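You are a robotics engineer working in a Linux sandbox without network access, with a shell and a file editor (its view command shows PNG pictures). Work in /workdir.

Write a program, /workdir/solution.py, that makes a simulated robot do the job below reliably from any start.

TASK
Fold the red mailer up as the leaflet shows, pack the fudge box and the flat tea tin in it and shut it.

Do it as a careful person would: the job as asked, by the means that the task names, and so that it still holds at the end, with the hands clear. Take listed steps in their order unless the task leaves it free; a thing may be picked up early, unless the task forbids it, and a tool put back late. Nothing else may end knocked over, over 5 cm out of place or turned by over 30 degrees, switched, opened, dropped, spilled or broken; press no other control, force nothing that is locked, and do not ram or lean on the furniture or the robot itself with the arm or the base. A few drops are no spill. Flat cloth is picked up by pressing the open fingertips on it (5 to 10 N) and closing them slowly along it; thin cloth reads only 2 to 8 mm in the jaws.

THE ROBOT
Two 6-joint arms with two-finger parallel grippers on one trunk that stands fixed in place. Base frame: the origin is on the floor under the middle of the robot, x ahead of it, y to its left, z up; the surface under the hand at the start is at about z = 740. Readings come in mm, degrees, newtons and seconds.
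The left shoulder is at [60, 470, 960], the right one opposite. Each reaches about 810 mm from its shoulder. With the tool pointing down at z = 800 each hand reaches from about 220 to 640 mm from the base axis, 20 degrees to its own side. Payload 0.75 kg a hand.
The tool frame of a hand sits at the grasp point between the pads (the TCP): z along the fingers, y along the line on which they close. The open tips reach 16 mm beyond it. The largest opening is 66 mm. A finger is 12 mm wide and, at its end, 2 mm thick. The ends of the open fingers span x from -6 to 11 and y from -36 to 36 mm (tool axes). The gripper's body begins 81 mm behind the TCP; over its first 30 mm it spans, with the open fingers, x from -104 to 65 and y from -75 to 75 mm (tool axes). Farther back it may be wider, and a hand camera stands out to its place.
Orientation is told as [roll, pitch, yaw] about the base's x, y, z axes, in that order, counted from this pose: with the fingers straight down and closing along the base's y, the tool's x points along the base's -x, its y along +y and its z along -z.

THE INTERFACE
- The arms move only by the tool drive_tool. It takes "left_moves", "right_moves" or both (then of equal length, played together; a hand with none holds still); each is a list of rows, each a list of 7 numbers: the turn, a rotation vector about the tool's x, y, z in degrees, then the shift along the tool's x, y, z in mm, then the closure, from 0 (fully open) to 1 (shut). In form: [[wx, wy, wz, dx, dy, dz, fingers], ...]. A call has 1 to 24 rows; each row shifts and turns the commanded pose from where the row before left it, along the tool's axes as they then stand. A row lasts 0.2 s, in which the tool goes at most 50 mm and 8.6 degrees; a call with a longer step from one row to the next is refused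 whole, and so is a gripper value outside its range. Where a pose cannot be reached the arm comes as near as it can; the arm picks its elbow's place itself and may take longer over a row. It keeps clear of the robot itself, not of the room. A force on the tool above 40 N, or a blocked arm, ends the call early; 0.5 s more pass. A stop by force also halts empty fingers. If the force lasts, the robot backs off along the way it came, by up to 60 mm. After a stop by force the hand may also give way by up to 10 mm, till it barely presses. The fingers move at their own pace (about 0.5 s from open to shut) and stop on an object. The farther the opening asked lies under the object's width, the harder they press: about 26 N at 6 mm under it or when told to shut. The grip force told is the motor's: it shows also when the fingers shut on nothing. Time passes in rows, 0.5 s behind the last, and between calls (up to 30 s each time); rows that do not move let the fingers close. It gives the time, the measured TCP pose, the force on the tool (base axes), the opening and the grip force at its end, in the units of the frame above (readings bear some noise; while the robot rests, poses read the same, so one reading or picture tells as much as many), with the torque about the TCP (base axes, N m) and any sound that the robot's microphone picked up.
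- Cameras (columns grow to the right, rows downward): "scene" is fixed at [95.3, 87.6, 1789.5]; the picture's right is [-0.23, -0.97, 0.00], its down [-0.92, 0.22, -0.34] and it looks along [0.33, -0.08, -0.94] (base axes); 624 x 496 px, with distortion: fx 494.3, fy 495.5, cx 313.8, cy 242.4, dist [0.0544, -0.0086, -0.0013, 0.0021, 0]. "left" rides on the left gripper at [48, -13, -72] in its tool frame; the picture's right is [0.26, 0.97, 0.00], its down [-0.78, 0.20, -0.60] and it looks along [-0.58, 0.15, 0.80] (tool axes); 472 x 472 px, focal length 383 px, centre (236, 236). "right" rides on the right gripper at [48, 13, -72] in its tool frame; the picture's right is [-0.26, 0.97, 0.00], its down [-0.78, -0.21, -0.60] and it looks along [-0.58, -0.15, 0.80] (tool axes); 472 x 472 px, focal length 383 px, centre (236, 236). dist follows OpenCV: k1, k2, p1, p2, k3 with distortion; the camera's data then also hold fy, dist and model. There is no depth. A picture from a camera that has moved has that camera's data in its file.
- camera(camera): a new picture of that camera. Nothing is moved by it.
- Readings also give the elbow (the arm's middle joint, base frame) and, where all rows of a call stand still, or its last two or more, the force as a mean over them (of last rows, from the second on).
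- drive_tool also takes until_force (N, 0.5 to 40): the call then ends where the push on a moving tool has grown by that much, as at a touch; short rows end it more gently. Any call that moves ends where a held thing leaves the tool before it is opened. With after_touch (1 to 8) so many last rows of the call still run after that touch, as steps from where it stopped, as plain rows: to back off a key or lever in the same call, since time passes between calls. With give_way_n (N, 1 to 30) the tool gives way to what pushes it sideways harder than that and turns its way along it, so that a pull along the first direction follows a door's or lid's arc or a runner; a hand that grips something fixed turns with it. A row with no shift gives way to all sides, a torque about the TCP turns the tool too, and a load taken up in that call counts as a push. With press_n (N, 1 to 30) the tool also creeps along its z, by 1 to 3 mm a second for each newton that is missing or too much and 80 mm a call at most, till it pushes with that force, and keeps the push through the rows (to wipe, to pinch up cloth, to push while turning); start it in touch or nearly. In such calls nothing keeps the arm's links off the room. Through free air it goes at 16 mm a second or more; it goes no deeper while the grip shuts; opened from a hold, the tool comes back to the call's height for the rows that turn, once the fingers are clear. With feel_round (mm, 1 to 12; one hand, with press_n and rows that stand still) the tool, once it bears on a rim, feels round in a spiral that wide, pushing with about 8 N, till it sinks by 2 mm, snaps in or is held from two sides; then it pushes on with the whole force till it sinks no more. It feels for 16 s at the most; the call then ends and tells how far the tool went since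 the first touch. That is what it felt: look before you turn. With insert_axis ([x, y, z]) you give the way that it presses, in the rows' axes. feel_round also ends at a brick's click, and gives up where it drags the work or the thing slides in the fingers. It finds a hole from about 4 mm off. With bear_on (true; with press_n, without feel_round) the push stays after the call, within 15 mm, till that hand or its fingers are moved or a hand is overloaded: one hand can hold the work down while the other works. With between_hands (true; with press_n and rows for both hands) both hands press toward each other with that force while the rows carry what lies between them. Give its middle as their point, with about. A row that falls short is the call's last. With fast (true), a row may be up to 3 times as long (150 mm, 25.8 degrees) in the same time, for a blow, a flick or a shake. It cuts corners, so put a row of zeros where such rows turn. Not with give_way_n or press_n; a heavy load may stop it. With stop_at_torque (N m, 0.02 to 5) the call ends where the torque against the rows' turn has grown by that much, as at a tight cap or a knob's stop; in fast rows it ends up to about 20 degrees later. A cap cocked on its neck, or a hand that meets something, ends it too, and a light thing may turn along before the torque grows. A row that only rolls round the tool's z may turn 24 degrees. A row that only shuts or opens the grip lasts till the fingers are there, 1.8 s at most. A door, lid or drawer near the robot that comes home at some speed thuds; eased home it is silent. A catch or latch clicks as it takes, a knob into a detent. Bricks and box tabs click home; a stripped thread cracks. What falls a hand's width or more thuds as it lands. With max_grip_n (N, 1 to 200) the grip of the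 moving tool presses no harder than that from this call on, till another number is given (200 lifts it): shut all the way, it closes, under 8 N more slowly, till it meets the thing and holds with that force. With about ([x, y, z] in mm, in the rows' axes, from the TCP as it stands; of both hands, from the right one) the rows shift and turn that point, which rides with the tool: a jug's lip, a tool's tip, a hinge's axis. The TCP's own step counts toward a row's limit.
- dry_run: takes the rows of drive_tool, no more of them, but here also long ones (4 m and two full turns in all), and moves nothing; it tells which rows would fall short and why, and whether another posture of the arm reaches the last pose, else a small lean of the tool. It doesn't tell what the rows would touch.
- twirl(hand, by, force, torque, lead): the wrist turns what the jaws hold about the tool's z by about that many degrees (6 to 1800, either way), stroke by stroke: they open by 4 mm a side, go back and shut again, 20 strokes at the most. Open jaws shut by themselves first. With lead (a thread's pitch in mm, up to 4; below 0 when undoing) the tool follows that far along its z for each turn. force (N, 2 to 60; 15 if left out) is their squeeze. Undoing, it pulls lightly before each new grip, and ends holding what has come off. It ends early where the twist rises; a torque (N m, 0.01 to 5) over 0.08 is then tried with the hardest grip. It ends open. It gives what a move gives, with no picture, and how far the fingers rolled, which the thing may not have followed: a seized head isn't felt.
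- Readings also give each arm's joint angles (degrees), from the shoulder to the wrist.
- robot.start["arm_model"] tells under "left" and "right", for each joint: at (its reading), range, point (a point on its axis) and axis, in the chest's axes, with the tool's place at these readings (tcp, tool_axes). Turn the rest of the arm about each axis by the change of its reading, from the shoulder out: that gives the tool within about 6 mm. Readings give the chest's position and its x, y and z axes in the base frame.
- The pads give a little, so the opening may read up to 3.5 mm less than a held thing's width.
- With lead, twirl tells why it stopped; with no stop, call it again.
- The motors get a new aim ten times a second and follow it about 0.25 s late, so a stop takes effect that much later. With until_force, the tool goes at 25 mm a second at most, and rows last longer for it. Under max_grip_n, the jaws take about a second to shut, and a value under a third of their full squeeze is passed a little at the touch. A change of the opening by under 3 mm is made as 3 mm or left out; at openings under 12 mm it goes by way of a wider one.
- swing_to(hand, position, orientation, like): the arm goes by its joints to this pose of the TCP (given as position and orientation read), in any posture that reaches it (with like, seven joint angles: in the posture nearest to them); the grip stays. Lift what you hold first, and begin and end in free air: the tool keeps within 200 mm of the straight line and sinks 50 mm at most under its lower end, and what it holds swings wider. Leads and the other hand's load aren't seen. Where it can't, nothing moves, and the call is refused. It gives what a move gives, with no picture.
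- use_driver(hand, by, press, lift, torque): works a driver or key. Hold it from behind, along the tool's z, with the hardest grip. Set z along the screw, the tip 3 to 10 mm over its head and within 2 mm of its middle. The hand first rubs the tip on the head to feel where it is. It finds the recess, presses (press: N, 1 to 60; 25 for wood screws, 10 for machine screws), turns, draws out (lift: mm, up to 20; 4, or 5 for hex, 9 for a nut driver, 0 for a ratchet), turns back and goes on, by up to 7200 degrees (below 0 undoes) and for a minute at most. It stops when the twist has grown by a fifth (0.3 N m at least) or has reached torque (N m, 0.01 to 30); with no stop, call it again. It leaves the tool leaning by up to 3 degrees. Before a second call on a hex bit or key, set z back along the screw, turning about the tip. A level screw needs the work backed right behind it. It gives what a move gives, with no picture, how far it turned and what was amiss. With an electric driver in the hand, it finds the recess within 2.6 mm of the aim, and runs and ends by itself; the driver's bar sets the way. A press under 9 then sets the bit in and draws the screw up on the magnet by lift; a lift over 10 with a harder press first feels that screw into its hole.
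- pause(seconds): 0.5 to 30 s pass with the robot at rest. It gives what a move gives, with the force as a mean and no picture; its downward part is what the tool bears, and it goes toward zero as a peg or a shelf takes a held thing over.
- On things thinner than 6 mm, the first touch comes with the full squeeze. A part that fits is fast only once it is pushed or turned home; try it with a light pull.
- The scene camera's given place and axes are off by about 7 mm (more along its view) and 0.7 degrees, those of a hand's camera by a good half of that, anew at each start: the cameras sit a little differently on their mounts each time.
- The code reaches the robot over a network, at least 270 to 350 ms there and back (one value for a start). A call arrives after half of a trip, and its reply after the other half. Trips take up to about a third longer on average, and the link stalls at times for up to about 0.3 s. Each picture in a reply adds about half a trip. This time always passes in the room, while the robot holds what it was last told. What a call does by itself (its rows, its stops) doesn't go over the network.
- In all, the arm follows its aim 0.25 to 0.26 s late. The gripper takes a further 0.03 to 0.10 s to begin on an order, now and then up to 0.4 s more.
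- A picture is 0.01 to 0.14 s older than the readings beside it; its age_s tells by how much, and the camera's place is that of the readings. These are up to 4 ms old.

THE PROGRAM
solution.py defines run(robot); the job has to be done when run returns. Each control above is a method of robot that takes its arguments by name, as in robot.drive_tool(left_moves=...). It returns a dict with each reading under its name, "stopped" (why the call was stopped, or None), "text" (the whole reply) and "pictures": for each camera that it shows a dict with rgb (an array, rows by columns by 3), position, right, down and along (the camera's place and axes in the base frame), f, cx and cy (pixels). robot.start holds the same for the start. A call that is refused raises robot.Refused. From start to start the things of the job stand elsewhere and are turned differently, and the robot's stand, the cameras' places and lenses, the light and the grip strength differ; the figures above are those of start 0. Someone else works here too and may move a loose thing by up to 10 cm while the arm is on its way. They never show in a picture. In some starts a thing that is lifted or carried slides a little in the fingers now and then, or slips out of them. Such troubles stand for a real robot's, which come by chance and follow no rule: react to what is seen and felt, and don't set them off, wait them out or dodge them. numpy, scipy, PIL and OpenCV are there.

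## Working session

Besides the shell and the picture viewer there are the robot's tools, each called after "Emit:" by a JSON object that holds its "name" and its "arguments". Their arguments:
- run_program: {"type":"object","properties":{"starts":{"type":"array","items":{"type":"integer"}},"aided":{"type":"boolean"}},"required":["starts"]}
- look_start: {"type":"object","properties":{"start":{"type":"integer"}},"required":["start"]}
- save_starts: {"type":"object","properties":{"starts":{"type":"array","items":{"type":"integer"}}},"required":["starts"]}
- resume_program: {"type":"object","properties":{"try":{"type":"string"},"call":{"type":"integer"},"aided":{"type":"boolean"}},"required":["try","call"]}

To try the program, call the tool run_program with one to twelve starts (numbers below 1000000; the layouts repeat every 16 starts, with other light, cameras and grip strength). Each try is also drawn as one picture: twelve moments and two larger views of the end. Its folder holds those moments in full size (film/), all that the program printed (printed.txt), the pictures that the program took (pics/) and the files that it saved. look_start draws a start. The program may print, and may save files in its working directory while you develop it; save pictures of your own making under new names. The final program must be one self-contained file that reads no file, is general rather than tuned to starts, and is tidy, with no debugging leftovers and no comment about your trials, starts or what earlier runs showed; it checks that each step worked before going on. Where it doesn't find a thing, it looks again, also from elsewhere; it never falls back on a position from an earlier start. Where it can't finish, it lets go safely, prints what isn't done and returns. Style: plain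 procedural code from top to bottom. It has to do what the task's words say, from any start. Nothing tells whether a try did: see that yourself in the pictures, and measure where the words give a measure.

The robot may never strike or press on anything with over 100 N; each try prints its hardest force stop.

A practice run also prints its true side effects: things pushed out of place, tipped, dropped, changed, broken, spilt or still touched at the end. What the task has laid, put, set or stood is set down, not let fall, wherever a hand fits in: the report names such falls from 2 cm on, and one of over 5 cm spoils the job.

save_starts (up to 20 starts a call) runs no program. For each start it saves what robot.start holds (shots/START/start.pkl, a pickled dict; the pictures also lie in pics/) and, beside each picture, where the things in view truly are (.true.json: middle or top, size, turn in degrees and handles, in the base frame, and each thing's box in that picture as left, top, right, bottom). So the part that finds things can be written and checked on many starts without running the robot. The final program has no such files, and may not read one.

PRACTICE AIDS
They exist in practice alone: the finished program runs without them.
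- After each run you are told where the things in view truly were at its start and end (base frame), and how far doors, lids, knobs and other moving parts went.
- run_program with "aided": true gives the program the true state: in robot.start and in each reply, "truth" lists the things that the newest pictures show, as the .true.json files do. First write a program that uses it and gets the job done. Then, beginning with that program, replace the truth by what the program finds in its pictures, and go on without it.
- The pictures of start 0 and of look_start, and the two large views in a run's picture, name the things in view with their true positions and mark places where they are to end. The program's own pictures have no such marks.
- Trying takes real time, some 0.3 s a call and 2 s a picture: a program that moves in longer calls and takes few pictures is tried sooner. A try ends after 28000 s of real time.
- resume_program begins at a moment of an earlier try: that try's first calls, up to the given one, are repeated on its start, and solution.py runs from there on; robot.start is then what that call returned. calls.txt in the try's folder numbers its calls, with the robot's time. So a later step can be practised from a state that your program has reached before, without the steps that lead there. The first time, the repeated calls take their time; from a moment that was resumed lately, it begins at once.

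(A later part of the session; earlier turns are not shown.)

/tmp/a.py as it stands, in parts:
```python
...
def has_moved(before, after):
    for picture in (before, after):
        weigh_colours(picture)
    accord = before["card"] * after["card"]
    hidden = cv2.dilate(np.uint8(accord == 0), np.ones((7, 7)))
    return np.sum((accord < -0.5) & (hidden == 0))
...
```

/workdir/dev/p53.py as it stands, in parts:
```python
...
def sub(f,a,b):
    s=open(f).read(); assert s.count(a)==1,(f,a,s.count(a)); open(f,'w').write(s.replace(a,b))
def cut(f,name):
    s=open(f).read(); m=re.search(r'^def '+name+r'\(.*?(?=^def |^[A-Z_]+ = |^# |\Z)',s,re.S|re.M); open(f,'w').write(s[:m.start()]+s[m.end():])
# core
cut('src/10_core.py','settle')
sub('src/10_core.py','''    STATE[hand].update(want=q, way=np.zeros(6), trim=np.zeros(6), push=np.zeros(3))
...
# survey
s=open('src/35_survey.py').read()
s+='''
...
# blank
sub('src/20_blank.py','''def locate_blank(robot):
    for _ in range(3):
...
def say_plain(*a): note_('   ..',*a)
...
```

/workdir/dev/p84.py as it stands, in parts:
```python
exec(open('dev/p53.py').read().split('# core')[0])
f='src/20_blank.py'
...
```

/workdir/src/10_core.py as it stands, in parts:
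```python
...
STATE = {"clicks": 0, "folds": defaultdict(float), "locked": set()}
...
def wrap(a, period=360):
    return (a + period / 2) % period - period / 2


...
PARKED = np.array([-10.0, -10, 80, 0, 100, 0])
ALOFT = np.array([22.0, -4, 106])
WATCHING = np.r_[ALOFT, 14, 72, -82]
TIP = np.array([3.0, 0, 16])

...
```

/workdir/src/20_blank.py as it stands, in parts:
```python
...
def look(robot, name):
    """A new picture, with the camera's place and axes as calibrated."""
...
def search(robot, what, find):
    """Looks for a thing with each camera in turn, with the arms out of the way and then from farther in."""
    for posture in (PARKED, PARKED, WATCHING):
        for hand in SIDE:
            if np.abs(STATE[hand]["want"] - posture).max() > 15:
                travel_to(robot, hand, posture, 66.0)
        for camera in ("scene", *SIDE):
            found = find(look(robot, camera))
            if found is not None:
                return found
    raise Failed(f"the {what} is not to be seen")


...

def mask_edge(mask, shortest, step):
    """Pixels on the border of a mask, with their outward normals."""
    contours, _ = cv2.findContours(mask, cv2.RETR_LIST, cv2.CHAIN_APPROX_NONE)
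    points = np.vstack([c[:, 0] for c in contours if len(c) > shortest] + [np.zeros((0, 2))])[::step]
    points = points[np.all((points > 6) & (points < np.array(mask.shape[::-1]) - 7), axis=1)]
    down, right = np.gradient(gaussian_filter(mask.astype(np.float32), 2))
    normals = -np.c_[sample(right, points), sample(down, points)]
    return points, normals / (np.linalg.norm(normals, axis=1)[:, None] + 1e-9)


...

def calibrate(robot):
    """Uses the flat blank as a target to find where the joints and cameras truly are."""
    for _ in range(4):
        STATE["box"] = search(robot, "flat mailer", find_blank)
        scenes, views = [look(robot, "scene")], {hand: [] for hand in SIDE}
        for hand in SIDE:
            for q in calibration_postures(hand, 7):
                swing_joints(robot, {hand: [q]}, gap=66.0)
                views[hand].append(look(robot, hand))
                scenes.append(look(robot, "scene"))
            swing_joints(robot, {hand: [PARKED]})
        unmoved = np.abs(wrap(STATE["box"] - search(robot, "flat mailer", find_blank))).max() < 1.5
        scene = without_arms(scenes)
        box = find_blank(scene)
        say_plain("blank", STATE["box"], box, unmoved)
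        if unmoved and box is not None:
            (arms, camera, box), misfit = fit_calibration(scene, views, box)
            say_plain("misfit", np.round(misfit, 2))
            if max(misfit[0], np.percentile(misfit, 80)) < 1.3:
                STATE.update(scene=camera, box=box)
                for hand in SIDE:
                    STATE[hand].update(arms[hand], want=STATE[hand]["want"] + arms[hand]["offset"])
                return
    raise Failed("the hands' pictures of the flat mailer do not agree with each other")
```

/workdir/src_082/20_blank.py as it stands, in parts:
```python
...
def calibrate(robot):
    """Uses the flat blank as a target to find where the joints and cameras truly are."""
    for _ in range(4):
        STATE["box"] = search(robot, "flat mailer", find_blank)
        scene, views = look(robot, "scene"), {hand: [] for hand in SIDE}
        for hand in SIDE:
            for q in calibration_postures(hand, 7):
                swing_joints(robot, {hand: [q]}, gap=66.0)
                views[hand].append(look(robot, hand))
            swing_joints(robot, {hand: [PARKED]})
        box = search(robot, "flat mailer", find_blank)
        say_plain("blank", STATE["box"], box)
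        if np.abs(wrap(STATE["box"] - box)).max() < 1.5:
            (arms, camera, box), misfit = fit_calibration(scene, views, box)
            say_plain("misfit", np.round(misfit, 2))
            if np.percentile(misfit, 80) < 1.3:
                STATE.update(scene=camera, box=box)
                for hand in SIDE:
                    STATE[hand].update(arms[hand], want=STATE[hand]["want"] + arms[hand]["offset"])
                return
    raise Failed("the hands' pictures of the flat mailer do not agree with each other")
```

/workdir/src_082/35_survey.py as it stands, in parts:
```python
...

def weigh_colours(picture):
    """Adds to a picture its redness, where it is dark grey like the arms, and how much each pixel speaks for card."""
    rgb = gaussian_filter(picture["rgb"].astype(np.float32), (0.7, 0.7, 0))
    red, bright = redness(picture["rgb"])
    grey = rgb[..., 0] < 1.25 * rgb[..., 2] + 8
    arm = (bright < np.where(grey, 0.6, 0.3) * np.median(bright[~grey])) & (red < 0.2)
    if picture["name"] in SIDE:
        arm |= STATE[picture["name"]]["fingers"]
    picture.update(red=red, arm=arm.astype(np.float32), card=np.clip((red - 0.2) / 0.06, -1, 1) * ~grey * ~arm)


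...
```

```bash
cd /workdir && grep -n -B16 -A12 "AGAIN" runs/091_start2091/log.txt | cut -c1-170; for s in 2034 1006; do grep -B5 -A4 "AGAIN" runs/091_start$s/log.txt | cut -c1-170; done
```

```text
166-[432 1143s] DONE rolling the left side wall in | Lbe=89 Lfe=89 Lin=84 Lout=90 Ltop=95 Rbe=89 Rfe=89 Rin=85 Rout=90 Rtop=95 box 387 -1 742 yaw -89 tilt 0
167-   ** 433 fudge scene top 760.0 0.27 [330.2 118.8 268.5] [460.0, 338.0, 748.0] 59.0
168-   ** 433 flat  scene top 777.0 0.24 [376.6  51.4 172.8] [441.0, -386.0, 748.0] -65.0
169-   ** 434 fudge left top 760.0 0.43 [401.  -15.5 184.7] [460.0, 338.0, 748.0] 59.0
170-   ** 434 flat  left top 777.0 0.30 [395.7   8.  183.3] [441.0, -386.0, 748.0] -65.0
171-   ** 435 fudge right top 760.0 0.40 [395.9  35.1   3.6] [460.0, 338.0, 748.0] 59.0
172-   ** 435 flat  right top 777.0 0.27 [392.5   9.5   3.5] [441.0, -386.0, 748.0] -65.0
173-   ** 438 fudge scene top 757.0 0.56 [445.9 341.8 421.9] [460.0, 338.0, 748.0] 59.0
174-   ** 439 fudge left top 757.0 0.30 [576.7 537.6 271.5] [460.0, 338.0, 748.0] 59.0
175-   ** 440 fudge right top 757.0 0.33 [ 628.1 -511.8  272.1] [460.0, 338.0, 748.0] 59.0
176-   ** 441 fudge scene top 757.0 0.56 [446.1 342.  421.7] [460.0, 338.0, 748.0] 59.0
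177-   ** 442 fudge left top 757.0 0.30 [573.9 532.3 271.2] [460.0, 338.0, 748.0] 59.0
178-   ** 443 fudge right top 757.0 0.32 [ 617.  -471.3  280. ] [460.0, 338.0, 748.0] 59.0
179-   ** 446 fudge scene top 757.0 0.56 [446.2 342.3 421.6] [460.0, 338.0, 748.0] 59.0
180-   ** 447 fudge left top 757.0 0.40 [ 617.  -577.3    1.8] [460.0, 338.0, 748.0] 59.0
181-   ** 448 fudge right top 757.0 0.24 [277.6 508.3 360.4] [460.0, 338.0, 748.0] 59.0
182:[448 1189s] AGAIN packing the fudge box the fudge box is not to be seen | Lbe=89 Lfe=89 Lin=84 Lout=90 Ltop=95 Rfe=89 Rin=85 Rout=90 Rtop=95 box 387 -1 742 yaw -89 ti
183-   ~~ 455 agree 0.89 box [380.3   3.8 -88.2] err [2.1 0.9 0.1] 
184-   ** 456 fudge scene top 760.0 0.28 [330.2 118.4 268.8] [460.0, 338.0, 748.0] 59.0
185-   ** 456 flat  scene top 777.0 0.26 [376.5  51.3 173.2] [441.0, -386.0, 748.0] -65.0
186-   ** 457 fudge left top 760.0 0.29 [377.7  22.4 361.3] [460.0, 338.0, 748.0] 59.0
187-   ** 457 flat  left top 777.0 0.23 [396.1  -2.7   8.8] [441.0, -386.0, 748.0] -65.0
188-   ** 458 fudge right top 760.0 0.39 [395.4  34.9 361.9] [460.0, 338.0, 748.0] 59.0
189-   ** 458 flat  right top 777.0 0.27 [410.5   9.7  -0.3] [441.0, -386.0, 748.0] -65.0
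190-   ** 461 fudge scene top 757.0 0.56 [446.2 342.3 422. ] [460.0, 338.0, 748.0] 59.0
191-   ** 462 fudge left top 757.0 0.32 [575.5 427.5  90.7] [460.0, 338.0, 748.0] 59.0
192-   ** 463 fudge right top 757.0 0.32 [ 626.1 -515.3  279.4] [460.0, 338.0, 748.0] 59.0
193-   ** 464 fudge scene top 757.0 0.56 [445.9 341.8  61.9] [460.0, 338.0, 748.0] 59.0
194-   ** 465 fudge left top 757.0 0.31 [573.7 537.  271.1] [460.0, 338.0, 748.0] 59.0
[478 1296s] hold l:[-83.5  -2.7  62.9] e[ 0.8 -0.6 -1.6] F[-1.  3. 21.] | B=89 F=89 LID=-12 Lbe=90 Lfe=90 Lin=85 Lout=90 Ltop=94 Rin=85 Rtop=94 box 383 -6 741 yaw -92 til
   ~~ 481 agree 0.87 box [384.8  -1.7 -92.5] err [ 0.9  1.1 -0.9] 
   ** 483 flat  right top 757.0 0.95 [ 414.6 -388.1  197.2] [414.0, -391.0, 748.0] 17.0
[484 1312s] above r:[383.6  49.6  33.4] e[ 0.1 -0.6 -2.6] F[0. 1. 2.] | B=89 F=89 LID=-12 Lout=90 Ltop=94 Rbe=89 Rfe=89 Rin=85 Rtop=94 box 383 -6 741 yaw -92 tilt 0
   ** 485 flat  right top 757.0 0.31 [ 450.3 -358.1  124.2] [497.0, -405.0, 748.0] 17.0
[485 1312s] AGAIN packing the flat tea tin the flat tea tin is no longer where it was | B=89 F=89 LID=-12 Lout=90 Ltop=94 Rbe=89 Rfe=89 Rin=85 Rtop=94 box 383 -6 741 yaw 
   ~~ 497 agree 0.91 box [384.6  -2.3 -92.4] err [ 0.9  0.4 -0.9] 
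   ** 498 fudge scene top 760.0 0.32 [334.4 -31.  149.4] [383.0, -5.0, 751.0] 87.0
   ** 498 flat  scene top 777.0 0.40 [420.2 -84.2  -5.1] [497.0, -405.0, 748.0] 17.0
   ** 499 fudge left top 760.0 0.73 [382.6  -6.3  87.3] [383.0, -5.0, 751.0] 87.0
[444 1263s] hold l:[-81.8  -4.7  63.7] e[ 2.5 -2.6 -0.8] F[ 0.  4. 22.] | B=89 F=89 LID=-11 Lbe=90 Lfe=90 Lin=85 Lout=90 Ltop=94 Rin=85 Rtop=94 box 384 3 741 yaw -89 tilt
   ~~ 447 agree 0.93 box [385.2   2.4 -89.1] err [ 1.1  0.1 -0.3] 
   ** 450 flat  right top 757.0 0.96 [ 415.7 -381.4  292.6] [418.0, -381.0, 748.0] -68.0
[451 1283s] above r:[389.8  21.6  31.6] e[ 1.8 -4.4 -4.4] F[-0.  1.  1.] | B=89 F=89 LID=-11 Lin=85 Lout=90 Ltop=94 Rbe=89 Rfe=89 Rin=85 Rtop=94 box 384 3 741 yaw -89 til
   ** 452 flat  right top 757.0 0.37 [ 401.4 -361.2   91.1] [354.0, -373.0, 748.0] -68.0
[452 1283s] AGAIN packing the flat tea tin the flat tea tin is no longer where it was | B=89 F=89 LID=-11 Lin=85 Lout=90 Ltop=94 Rbe=89 Rfe=89 Rin=85 Rtop=94 box 384 3 74
   ~~ 465 agree 0.94 box [384.8   2.2 -88.8] err [ 0.7 -0.1 -0. ] 
   ** 466 fudge scene top 760.0 0.79 [383.9  -2.   91. ] [383.0, -1.0, 751.0] 91.0
   ** 466 flat  scene top 777.0 0.49 [378.3   3.6  91.6] [354.0, -373.0, 748.0] -68.0
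   ** 467 fudge left top 760.0 0.79 [385.9  -4.5  91.3] [383.0, -1.0, 751.0] 91.0
```

```bash
cd /workdir && cat > dev/p92.py <<'E'
exec(open('dev/p53.py').read().split('# core')[0])
f='src/20_blank.py'
sub('src/10_core.py','''WATCHING = np.r_[ALOFT, 14, 72, -82]
''','''WATCHING = np.r_[ALOFT, 14, 72, -82]  # the hand's camera sees the mailer from the side
SCANNING = np.array([22.0, -21, 91, -23, 109, -82])  # it looks down on its own side of the table
''')
sub(f,'''    """Looks for a thing with each camera in turn, with the arms out of the way and then from farther in."""
    for posture in (PARKED, PARKED, WATCHING):''','''    """Looks for a thing with each camera in turn, with the arms out of the way and then from elsewhere."""
    for posture in (PARKED, SCANNING, WATCHING):''')
sub(f,'''def calibrate(robot):
''','''def has_moved(before, after):
    """Whether two pictures from a fixed camera disagree on where red card is."""
    for picture in (before, after):
        weigh_colours(picture)
    accord = before["card"] * after["card"]
    hidden = cv2.dilate(np.uint8(accord == 0), np.ones((7, 7)))
    return np.sum((accord < -0.5) & (hidden == 0)) > 20


def calibrate(robot):
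''')
sub(f,'''        unmoved = np.abs(wrap(STATE["box"] - search(robot, "flat mailer", find_blank))).max() < 1.5
''','')
sub(f,'''        say_plain("blank", STATE["box"], box, unmoved)
        if unmoved and box is not None:''','''        say_plain("blank", STATE["box"], box)
        if box is not None and not has_moved(scenes[0], look(robot, "scene")):''')
# weigh_colours belongs with the other picture helpers
import re
s=open('src/35_survey.py').read(); w=re.search(r'^def weigh_colours\(.*?(?=^def )',s,re.S|re.M).group(0); cut('src/35_survey.py','weigh_colours')
sub(f,'def mask_edge(',w+'def mask_edge(')
E
python3 dev/p92.py; cat src/45_place.py; grep -n -B14 -A3 "!!" runs/091_start1002/log.txt | cut -c1-230 | head -90
```

```text
# ---------------------------------------------------------------- bringing the mailer into place

BLANK_PLACE = np.array([333.0, 10, -77])
TRAY_PLACE = np.array([380.0, 0, -90])
BLANK_MIDDLE = np.array([0.0, 40, CARD])
PRESS_SPOTS = np.array([(s * x, y, CARD) for s in (1, -1) for x, y in (
    (118, 15), (65, -28), (35, -80), (65, 80), (55, 135), (20, 150), (55, 180), (20, 15))])


def shove_routes(spots, goal):
    """The ways of two fingertips that first shift the blank and then turn it about its middle."""
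    box, middle = STATE["box"], to_room(BLANK_MIDDLE, goal)
    change = wrap(goal[2] - box[2])
    poses = [(to_room(BLANK_MIDDLE), box[2])] + [(middle, box[2] + k * change) for k in np.linspace(0, 1, int(abs(change) / 6) + 2)]
    return {hand: np.array([centre + rot_z(yaw) @ (point - BLANK_MIDDLE) for centre, yaw in poses]) for hand, point in spots.items()}


def shove_merit(spots, goal):
    """How well two fingertips keep apart, within easy reach, and clear of the robot's platform and the leaflet."""
    routes = shove_routes(spots, goal)
    both = np.vstack(list(routes.values()))
    reach = max(np.linalg.norm((points - shoulder(hand))[:, :2], axis=1).max() for hand, points in routes.items())
    return min((routes["left"] - routes["right"])[:, 1].min() - 90, 4 * (both[:, 0].min() - 250), 4 * (485 - both[:, 0].max()),
               3 * (610 - reach))


def drag(robot, paths):
    """Follows paths bit by bit; a fingertip that is pushed ahead digs in, so it presses less as its load grows."""
    eased = {hand: 0.0 for hand in paths}
    for first in range(0, len(paths["left"]), 2):
        for hand in paths:
            eased[hand] = np.clip(eased[hand] + 0.25 * (np.linalg.norm(force_on(hand)) - 19), 0, 8)
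        follow(robot, {hand: [(q, gap, push + eased[hand] * UP) for q, gap, push in path[first:first + 2]]
                       for hand, path in paths.items()}, rest=0)
        say(f"drag {eased['left']:.1f} {eased['right']:.1f}", SIDE)


def shove(robot, goal):
    """Presses two fingertips on the flat card and slides it to a new place and turn."""
    spots = max(({"left": a, "right": b} for a in PRESS_SPOTS for b in PRESS_SPOTS), key=lambda pair: shove_merit(pair, goal))
    routes, before = {}, STATE["box"]
    for hand, points in shove_routes(spots, goal).items():
        axes = frame([-0.1, -0.45 * SIDE[hand], -1], [-1, 0, 0])
        drags = np.diff(points, axis=0, prepend=points[:1])
        routes[hand] = [station(point, axes, leading_corner(axes), 0.0, 5 * drag / (np.linalg.norm(drag) + 2) - 8 * UP)
                        for point, drag in zip(points, drags)]
        travel(robot, hand, shifted(routes[hand][0], 80 * UP))
    move(robot, {hand: [shifted(routes[hand][0], 12 * UP)] for hand in SIDE}, step=15, rest=0)
    move(robot, {hand: [shifted(routes[hand][0]), routes[hand][0]] for hand in SIDE}, step=4)
    survey(robot, [])
    if lies_at(before, [14, 14, 8]):
        paths = plan(routes, step=10)
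        try:
            drag(robot, paths)
            STATE["box"] = goal
        except Failed:
            print("The flat mailer has stuck on its way.")
    say("shoved", SIDE)
    lift_off(robot, SIDE, 80)
    watch(robot, SIDE)


def carried(goal, box):
    """A station as it would be with the mailer at another place and turn."""
    return dict(goal, point=to_room(to_box(goal["point"]), box), axes=rot_z(box[2] - STATE["box"][2]) @ goal["axes"])


def carry(robot, goal):
    """Takes the mailer by its front wall and slides it to a new place and turn."""
    hand = "left" if STATE["box"][1] > 30 else "right"
    pivot, up, _ = crease("front", STATE["folds"])
    grip = spot(pivot + own(hand, [32, 0, 0]) + 41 * up, leaning(hand, 12, -40, 180), gap=26.0)
    travel(robot, hand, shifted(grip, 70 * UP))
    move(robot, {hand: [grip, dict(grip, gap=0.0)]}, step=7, rest=3)
    say("grip", hand)
    check_grip(hand, "front wall")
    grip = carried(grip, goal)
    move(robot, {hand: [dict(grip, gap=0.0)]}, step=8, swing=3, rest=2)
    STATE["box"] = goal
    move(robot, {hand: [grip, shifted(grip, 70 * UP)]}, step=8, rest=0)
    say("carried", hand)
    watch(robot, SIDE)


def bring_to(robot, place, within):
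    for _ in range(8):
        if lies_at(place, within):
            return
        change = wrap(place[2] - STATE["box"][2])
        yaw = STATE["box"][2] + change / np.ceil(abs(change) / 80 + 0.01)
        if STATE["folds"]["front"] > 50:
            carry(robot, place)
        else:
            shove(robot, np.r_[(to_room(BLANK_MIDDLE, place) - rot_z(yaw) @ BLANK_MIDDLE)[:2], wrap(yaw)])
    raise Failed("the mailer cannot be slid into place")


def place_tray(robot):
    bring_to(robot, TRAY_PLACE, [12, 17, 4])
7-   ** 55 fudge left top 757.0 0.63 [295.3 330.6 278.7] [296.0, 330.0, 748.0] -81.0
8-[56 110s] around l:[-239.1 -354.     3.1] e[ 1.3 -1.6 -2.9] F[ 0. -0.  2.] |  box 366 -89 741 yaw -137 tilt 0
9-[57 111s] grip 50.9 l:[-239.1 -352.9    2.9] e[ 1.3 -0.5 -3.1] F[-0. -2.  4.] |  box 366 -89 741 yaw -137 tilt 0
10-[61 120s] aside l:[-301.1 -368.8   76.2] e[-0.7 -0.9  0.2] F[-0.  1. -2.] |  box 366 -89 741 yaw -137 tilt 0
11-   ** 64 fudge scene top 757.0 0.74 [324.7 385.2 291.4] [330.0, 383.0, 748.0] -69.0
12-   ** 65 flat  scene top 757.0 0.92 [ 265.1 -403.8  288.4] [267.0, -403.0, 748.0] 108.0
13-   ~~ 70 agree 0.87 box [ 363.3  -89.  -136.8] err [0. 0. 0.] 
14-[70 147s] DONE clearing room round the mailer |  box 366 -89 741 yaw -137 tilt 0
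15-   ~~ 77 agree 0.91 box [ 364.2  -87.6 -136.9] err [-0.3  0.4 -0.1] 
16-[78 173s] drag 0.0 2.4 l:[-64.9 -36.8   4.9] e[ 1.8 -0.5  1.1] F[1. 7. 6.] r:[116.9   9.2   4.4] e[2.5 3.9 0.6] F[ 7.  4. 16.] |  box 365 -80 741 yaw -136 tilt 0
17-[79 174s] drag 0.0 2.3 l:[-77.3 -51.7   4.8] e[0.8 0.8 1. ] F[-0.  6.  9.] r:[104.8  -5.7   4.5] e[1.7 5.2 0.7] F[ 9.  7. 20.] |  box 365 -62 741 yaw -136 tilt 0
18-[80 175s] drag 0.0 3.3 l:[-89.7 -68.3   4.4] e[-0.2  0.2  0.6] F[0. 6. 7.] r:[ 92.4 -23.    4.8] e[0.8 4.  1. ] F[ 6.  5. 12.] |  box 363 -43 741 yaw -137 tilt 0
19-[81 176s] drag 0.0 2.1 l:[-101.6  -85.     4.5] e[-0.7 -0.3  0.7] F[2. 5. 8.] r:[ 80.6 -39.4   4.9] e[0.4 3.8 1.1] F[ 7.  7. 16.] |  box 360 -25 741 yaw -137 tilt 0
20-[82 178s] drag 0.0 2.0 l:[-113.  -100.8    4.7] e[-0.6  0.   0.9] F[0. 5. 9.] r:[ 68.9 -54.9   5.2] e[0.1 4.3 1.4] F[ 8.  6. 14.] |  box 359 -7 742 yaw -137 tilt 0
21:   !! 83 stopped in row 2 (right hand): the force on the tool passed its limit at 40 N (the readings are from after the stop); the commanded pose is now the me
22-[83 179s] shoved l:[-115.8 -101.7    8.7] e[-0.  -0.3  0.1] F[ 0. -3.  1.] r:[ 64.6 -58.9   7.6] e[-0.1  0.   0.1] F[-1. -0.  1.] |  box 357 -2 742 yaw -137 tilt 0
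23-   ~~ 92 agree 0.86 box [ 354.3   -1.9 -136.4] err [-0.3 -0.   0.3] 
24-   ~~ 99 agree 0.86 box [ 357.1   -1.8 -137.5] err [-0.5  0.5  0.1] 
--
36-[111 238s] drag 0.0 1.5 l:[ -78.5 -112.7    4.2] e[-2.3  0.9  0.4] F[-8.  3. 12.] r:[-14.1  73.8   4.7] e[1.2 5.7 0.9] F[11.  1. 15.] |  box 344 22 741 yaw -93 tilt 0
37-[112 239s] drag 0.0 1.5 l:[ -67.  -116.8    4.4] e[-2.3  1.7  0.6] F[-9.  1. 13.] r:[-21.7  75.2   4.5] e[1.5 6.6 0.7] F[10.  1. 14.] |  box 344 18 741 yaw -88 tilt 0
38-[113 240s] drag 0.0 1.1 l:[ -59.7 -119.8    4.3] e[-0.8  1.   0.5] F[-8.  3. 12.] r:[-25.8  75.1   4.8] e[1.4 6.4 1. ] F[11.  1. 16.] |  box 344 16 741 yaw -85 tilt 0
39-[113 240s] shoved l:[-116.8   13.9    4.3] e[0.5 1.2 0.5] F[-1.  8. 12.] r:[69.6 80.2  4.8] e[6.3 2.  1. ] F[ 6. -9. 16.] |  box 344 16 741 yaw -85 tilt 0
40-   ~~ 122 agree 0.85 box [340.2  13.9 -85. ] err [ 0.   1.1 -0.2] 
41-   ~~ 129 agree 0.93 box [341.   13.4 -84.8] err [-0.1  1.4 -0. ] 
42-[130 285s] drag 4.1 1.9 l:[-117.4    3.2    4.4] e[ 2.4 -1.2  0.6] F[1. 5. 7.] r:[119.2   4.1   4.7] e[5.5 0.1 0.9] F[ 1.  7. 10.] |  box 338 13 741 yaw -85 tilt 0
43-[131 286s] drag 1.6 0.4 l:[-117.9   -2.1    4.3] e[-0.1  1.5  0.5] F[-2.  7. 11.] r:[118.3  10.5   4.3] e[ 3.2 -1.9  0.6] F[  4. -11.  20.] |  box 338 13 741 yaw -83 tilt 0
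44-[132 287s] drag 0.1 1.4 l:[-115.8   -9.3    4.3] e[-0.6  2.4  0.5] F[-3.  7. 12.] r:[118.8  20.6   4.2] e[ 2.8 -0.1  0.4] F[ 4. -9. 19.] |  box 340 11 741 yaw -79 tilt 0
45-[132 287s] shoved l:[-117.5   15.1    4.3] e[-0.2  2.4  0.5] F[-2.  8. 12.] r:[119.   12.8   4.2] e[ 2.7 -0.5  0.4] F[  3. -10.  19.] |  box 340 11 741 yaw -79 tilt 0
46-   ~~ 141 agree 0.88 box [337.3   9.3 -78.4] err [-0.5  0.7  0.3] 
47-[145 325s] hold l:[-19.4  -6.6   5. ] e[ 1.  -2.7  0.1] F[-8. -1. 32.] |  box 342 5 741 yaw -78 tilt 0
48-   ~~ 147 agree 0.90 box [339.3   5.1 -78.1] err [-0.5  0.  -0.2] F=1(0) Rfe=0(0)
49-[151 338s] table r:[144.3 -68.6   1.2] e[ 7.5 -4.6  1.2] F[ 9. -8. 26.] |  box 342 5 741 yaw -78 tilt 0
50:   !! 152 stopped in row 4 (right hand): the force on the tool passed its limit at 40 N (the readings are from after the stop); the commanded pose is now the me
51-[152 340s] AGAIN standing the front wall up a move was stopped (stopped in row 4 (right hand): the force on the tool passed its limit at 40 N (the readings are from after the stop); the commanded pose is now the measured one) |
52-   ~~ 164 agree 0.87 box [339.2   6.4 -78.3] err [-0.6  0.8  0.4] 
53-[168 392s] hold l:[-22.7  -4.9   5.2] e[-2.4 -1.   0.3] F[-3. -1. 25.] |  box 343 3 741 yaw -78 tilt 0
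54-   ~~ 170 agree 0.91 box [340.6   3.2 -78.2] err [-0.3  0.1 -0.3] F=1(0) Rfe=-0(0)
55-[174 405s] table r:[145.  -67.4   1.4] e[ 8.2 -3.4  1.4] F[ 6. -7. 21.] |  box 343 3 741 yaw -78 tilt 0
56-[175 407s] edge r:[131.4 -66.4   1.6] e[-0.4 -2.4  1.6] F[12. -7. 10.] |  box 343 3 741 yaw -78 tilt 0
57-[176 410s] top r:[ 95.1 -67.7  36.9] e[ 13.5  -4.6 -10.3] F[ 4. -3.  2.] | Rfe=78 box 343 3 741 yaw -78 tilt 0
58-   ~~ 183 agree 0.92 box [340.9   3.1 -78.1] err [-0.3  0.5 -0.2] Rfe=39(40)
59:   !! 187 stopped in row 8 (right hand): the force on the tool passed its limit at 40 N (the readings are from after the stop); the commanded pose is now the me
60-[187 438s] AGAIN standing the front wall up a move was stopped (stopped in row 8 (right hand): the force on the tool passed its limit at 40 N (the readings are from after the stop); the commanded pose is now the measured one) |
61-   ~~ 199 agree 0.87 box [343.3   7.7 -79.9] err [-0.3  0.9 -0.1] 
62-   ~~ 206 agree 0.92 box [345.8   5.2 -80. ] err [ 0.1  1.3 -0.1] 
--
65-[209 496s] drag 0.0 0.0 l:[-125.    -6.     4.5] e[-0.4 -0.9  0.7] F[-3.  6. 11.] r:[108.7   4.2   4.7] e[ 0.2 -3.4  0.9] F[ 2. -8. 11.] | Rfe=30 box 339 8 741 yaw -78 tilt 0
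66-[209 496s] shoved l:[-117.6   11.8    4.5] e[-0.4 -0.9  0.7] F[-2.  7. 11.] r:[116.3   9.9   4.7] e[ 0.  -3.4  0.9] F[ 2. -8. 11.] | Rfe=30 box 339 8 741 yaw -78 tilt 0
67-   ~~ 218 agree 0.92 box [336.1   7.6 -77.3] err [-0.3  0.7  0.3] 
68-[222 534s] hold l:[-20.4  -6.9   5.3] e[-0.1 -3.   0.5] F[-1.  0. 25.] | Rfe=30 box 339 6 741 yaw -78 tilt 0
69-   ~~ 224 agree 0.94 box [336.5   6.2 -77.2] err [-0.3  0.4  0.5] F=1(0) Rfe=29(30)
70-[228 547s] table r:[139.3 -69.5   1.1] e[ 2.5 -5.5  1.1] F[ 7. -8. 17.] | Rfe=16 box 339 6 741 yaw -78 tilt 0
71-[229 549s] edge r:[118.4 -68.    5.3] e[-13.4  -3.9   5.3] F[ 2. -3.  1.] | Rfe=35 box 339 6 741 yaw -78 tilt 0
72-[230 553s] top r:[ 84.4 -67.9  44.3] e[ 6.5 -4.5 -3.2] F[ 4. -3.  1.] | Rfe=93 box 339 6 741 yaw -78 tilt 0
73-   ~~ 237 agree 0.94 box [336.6   6.2 -77.2] err [-0.2  0.3  0.5] Rfe=46(46)
74-[241 580s] around r:[ 92.3 -95.7  12.6] e[-0.3 -2.4  2.5] F[ 2. -2.  2.] | Rfe=46 box 339 6 741 yaw -78 tilt 0
75-[242 583s] grip 1.9 r:[ 92.4 -94.3  11.7] e[-0.2 -0.9  1.7] F[ 3. -3.  3.] | Rfe=47 box 339 6 741 yaw -78 tilt 0
76-[243 586s] 60 r:[ 96.4 -73.4  39.7] e[ 1.4 -4.9 -0.5] F[-0. -1. -2.] | F=54 Rfe=27 box 338 5 741 yaw -79 tilt 0
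77-[247 594s] outside l:[-183.2   -6.2    5.1] e[-1.4 -2.2  0.2] F[-12.  -6.  29.] | F=57 Rfe=28 box 342 3 742 yaw -80 tilt 0
78-[250 615s] over l:[-183.    -5.5    4.9] e[-1.1 -1.5  0. ] F[-15.  -5.  33.] r:[100.2 -23.   29.4] e[ 5.6 -5.2  2.3] F[10. -9. 20.] | F=146 Lfe=-27 Rfe=-26 box 342 3 741 yaw -80 tilt 0
79:   !! 251 stopped in row 4 (left hand): the force on the tool passed its limit at 44 N (the readings are from after the stop); the commanded pose is now the mea
80-[251 617s] AGAIN standing the front wall up a move was stopped (stopped in row 4 (left hand): the force on the tool passed its limit at 44 N (the readings are from after the stop); the commanded pose is now the measured one) | 
81-   ~~ 264 agree 0.87 box [364.7 -82.8 -65.5] err [0.  1.  0.2] Lfe=-12
82-[267 678s] grip r:[ 30.2 -56.7  32.6] e[-1.8 -2.9 -9.8] F[ 1. -2.  4.] | F=84 Lfe=-11 Rfe=-6 box 366 -85 742 yaw -66 tilt 0
```

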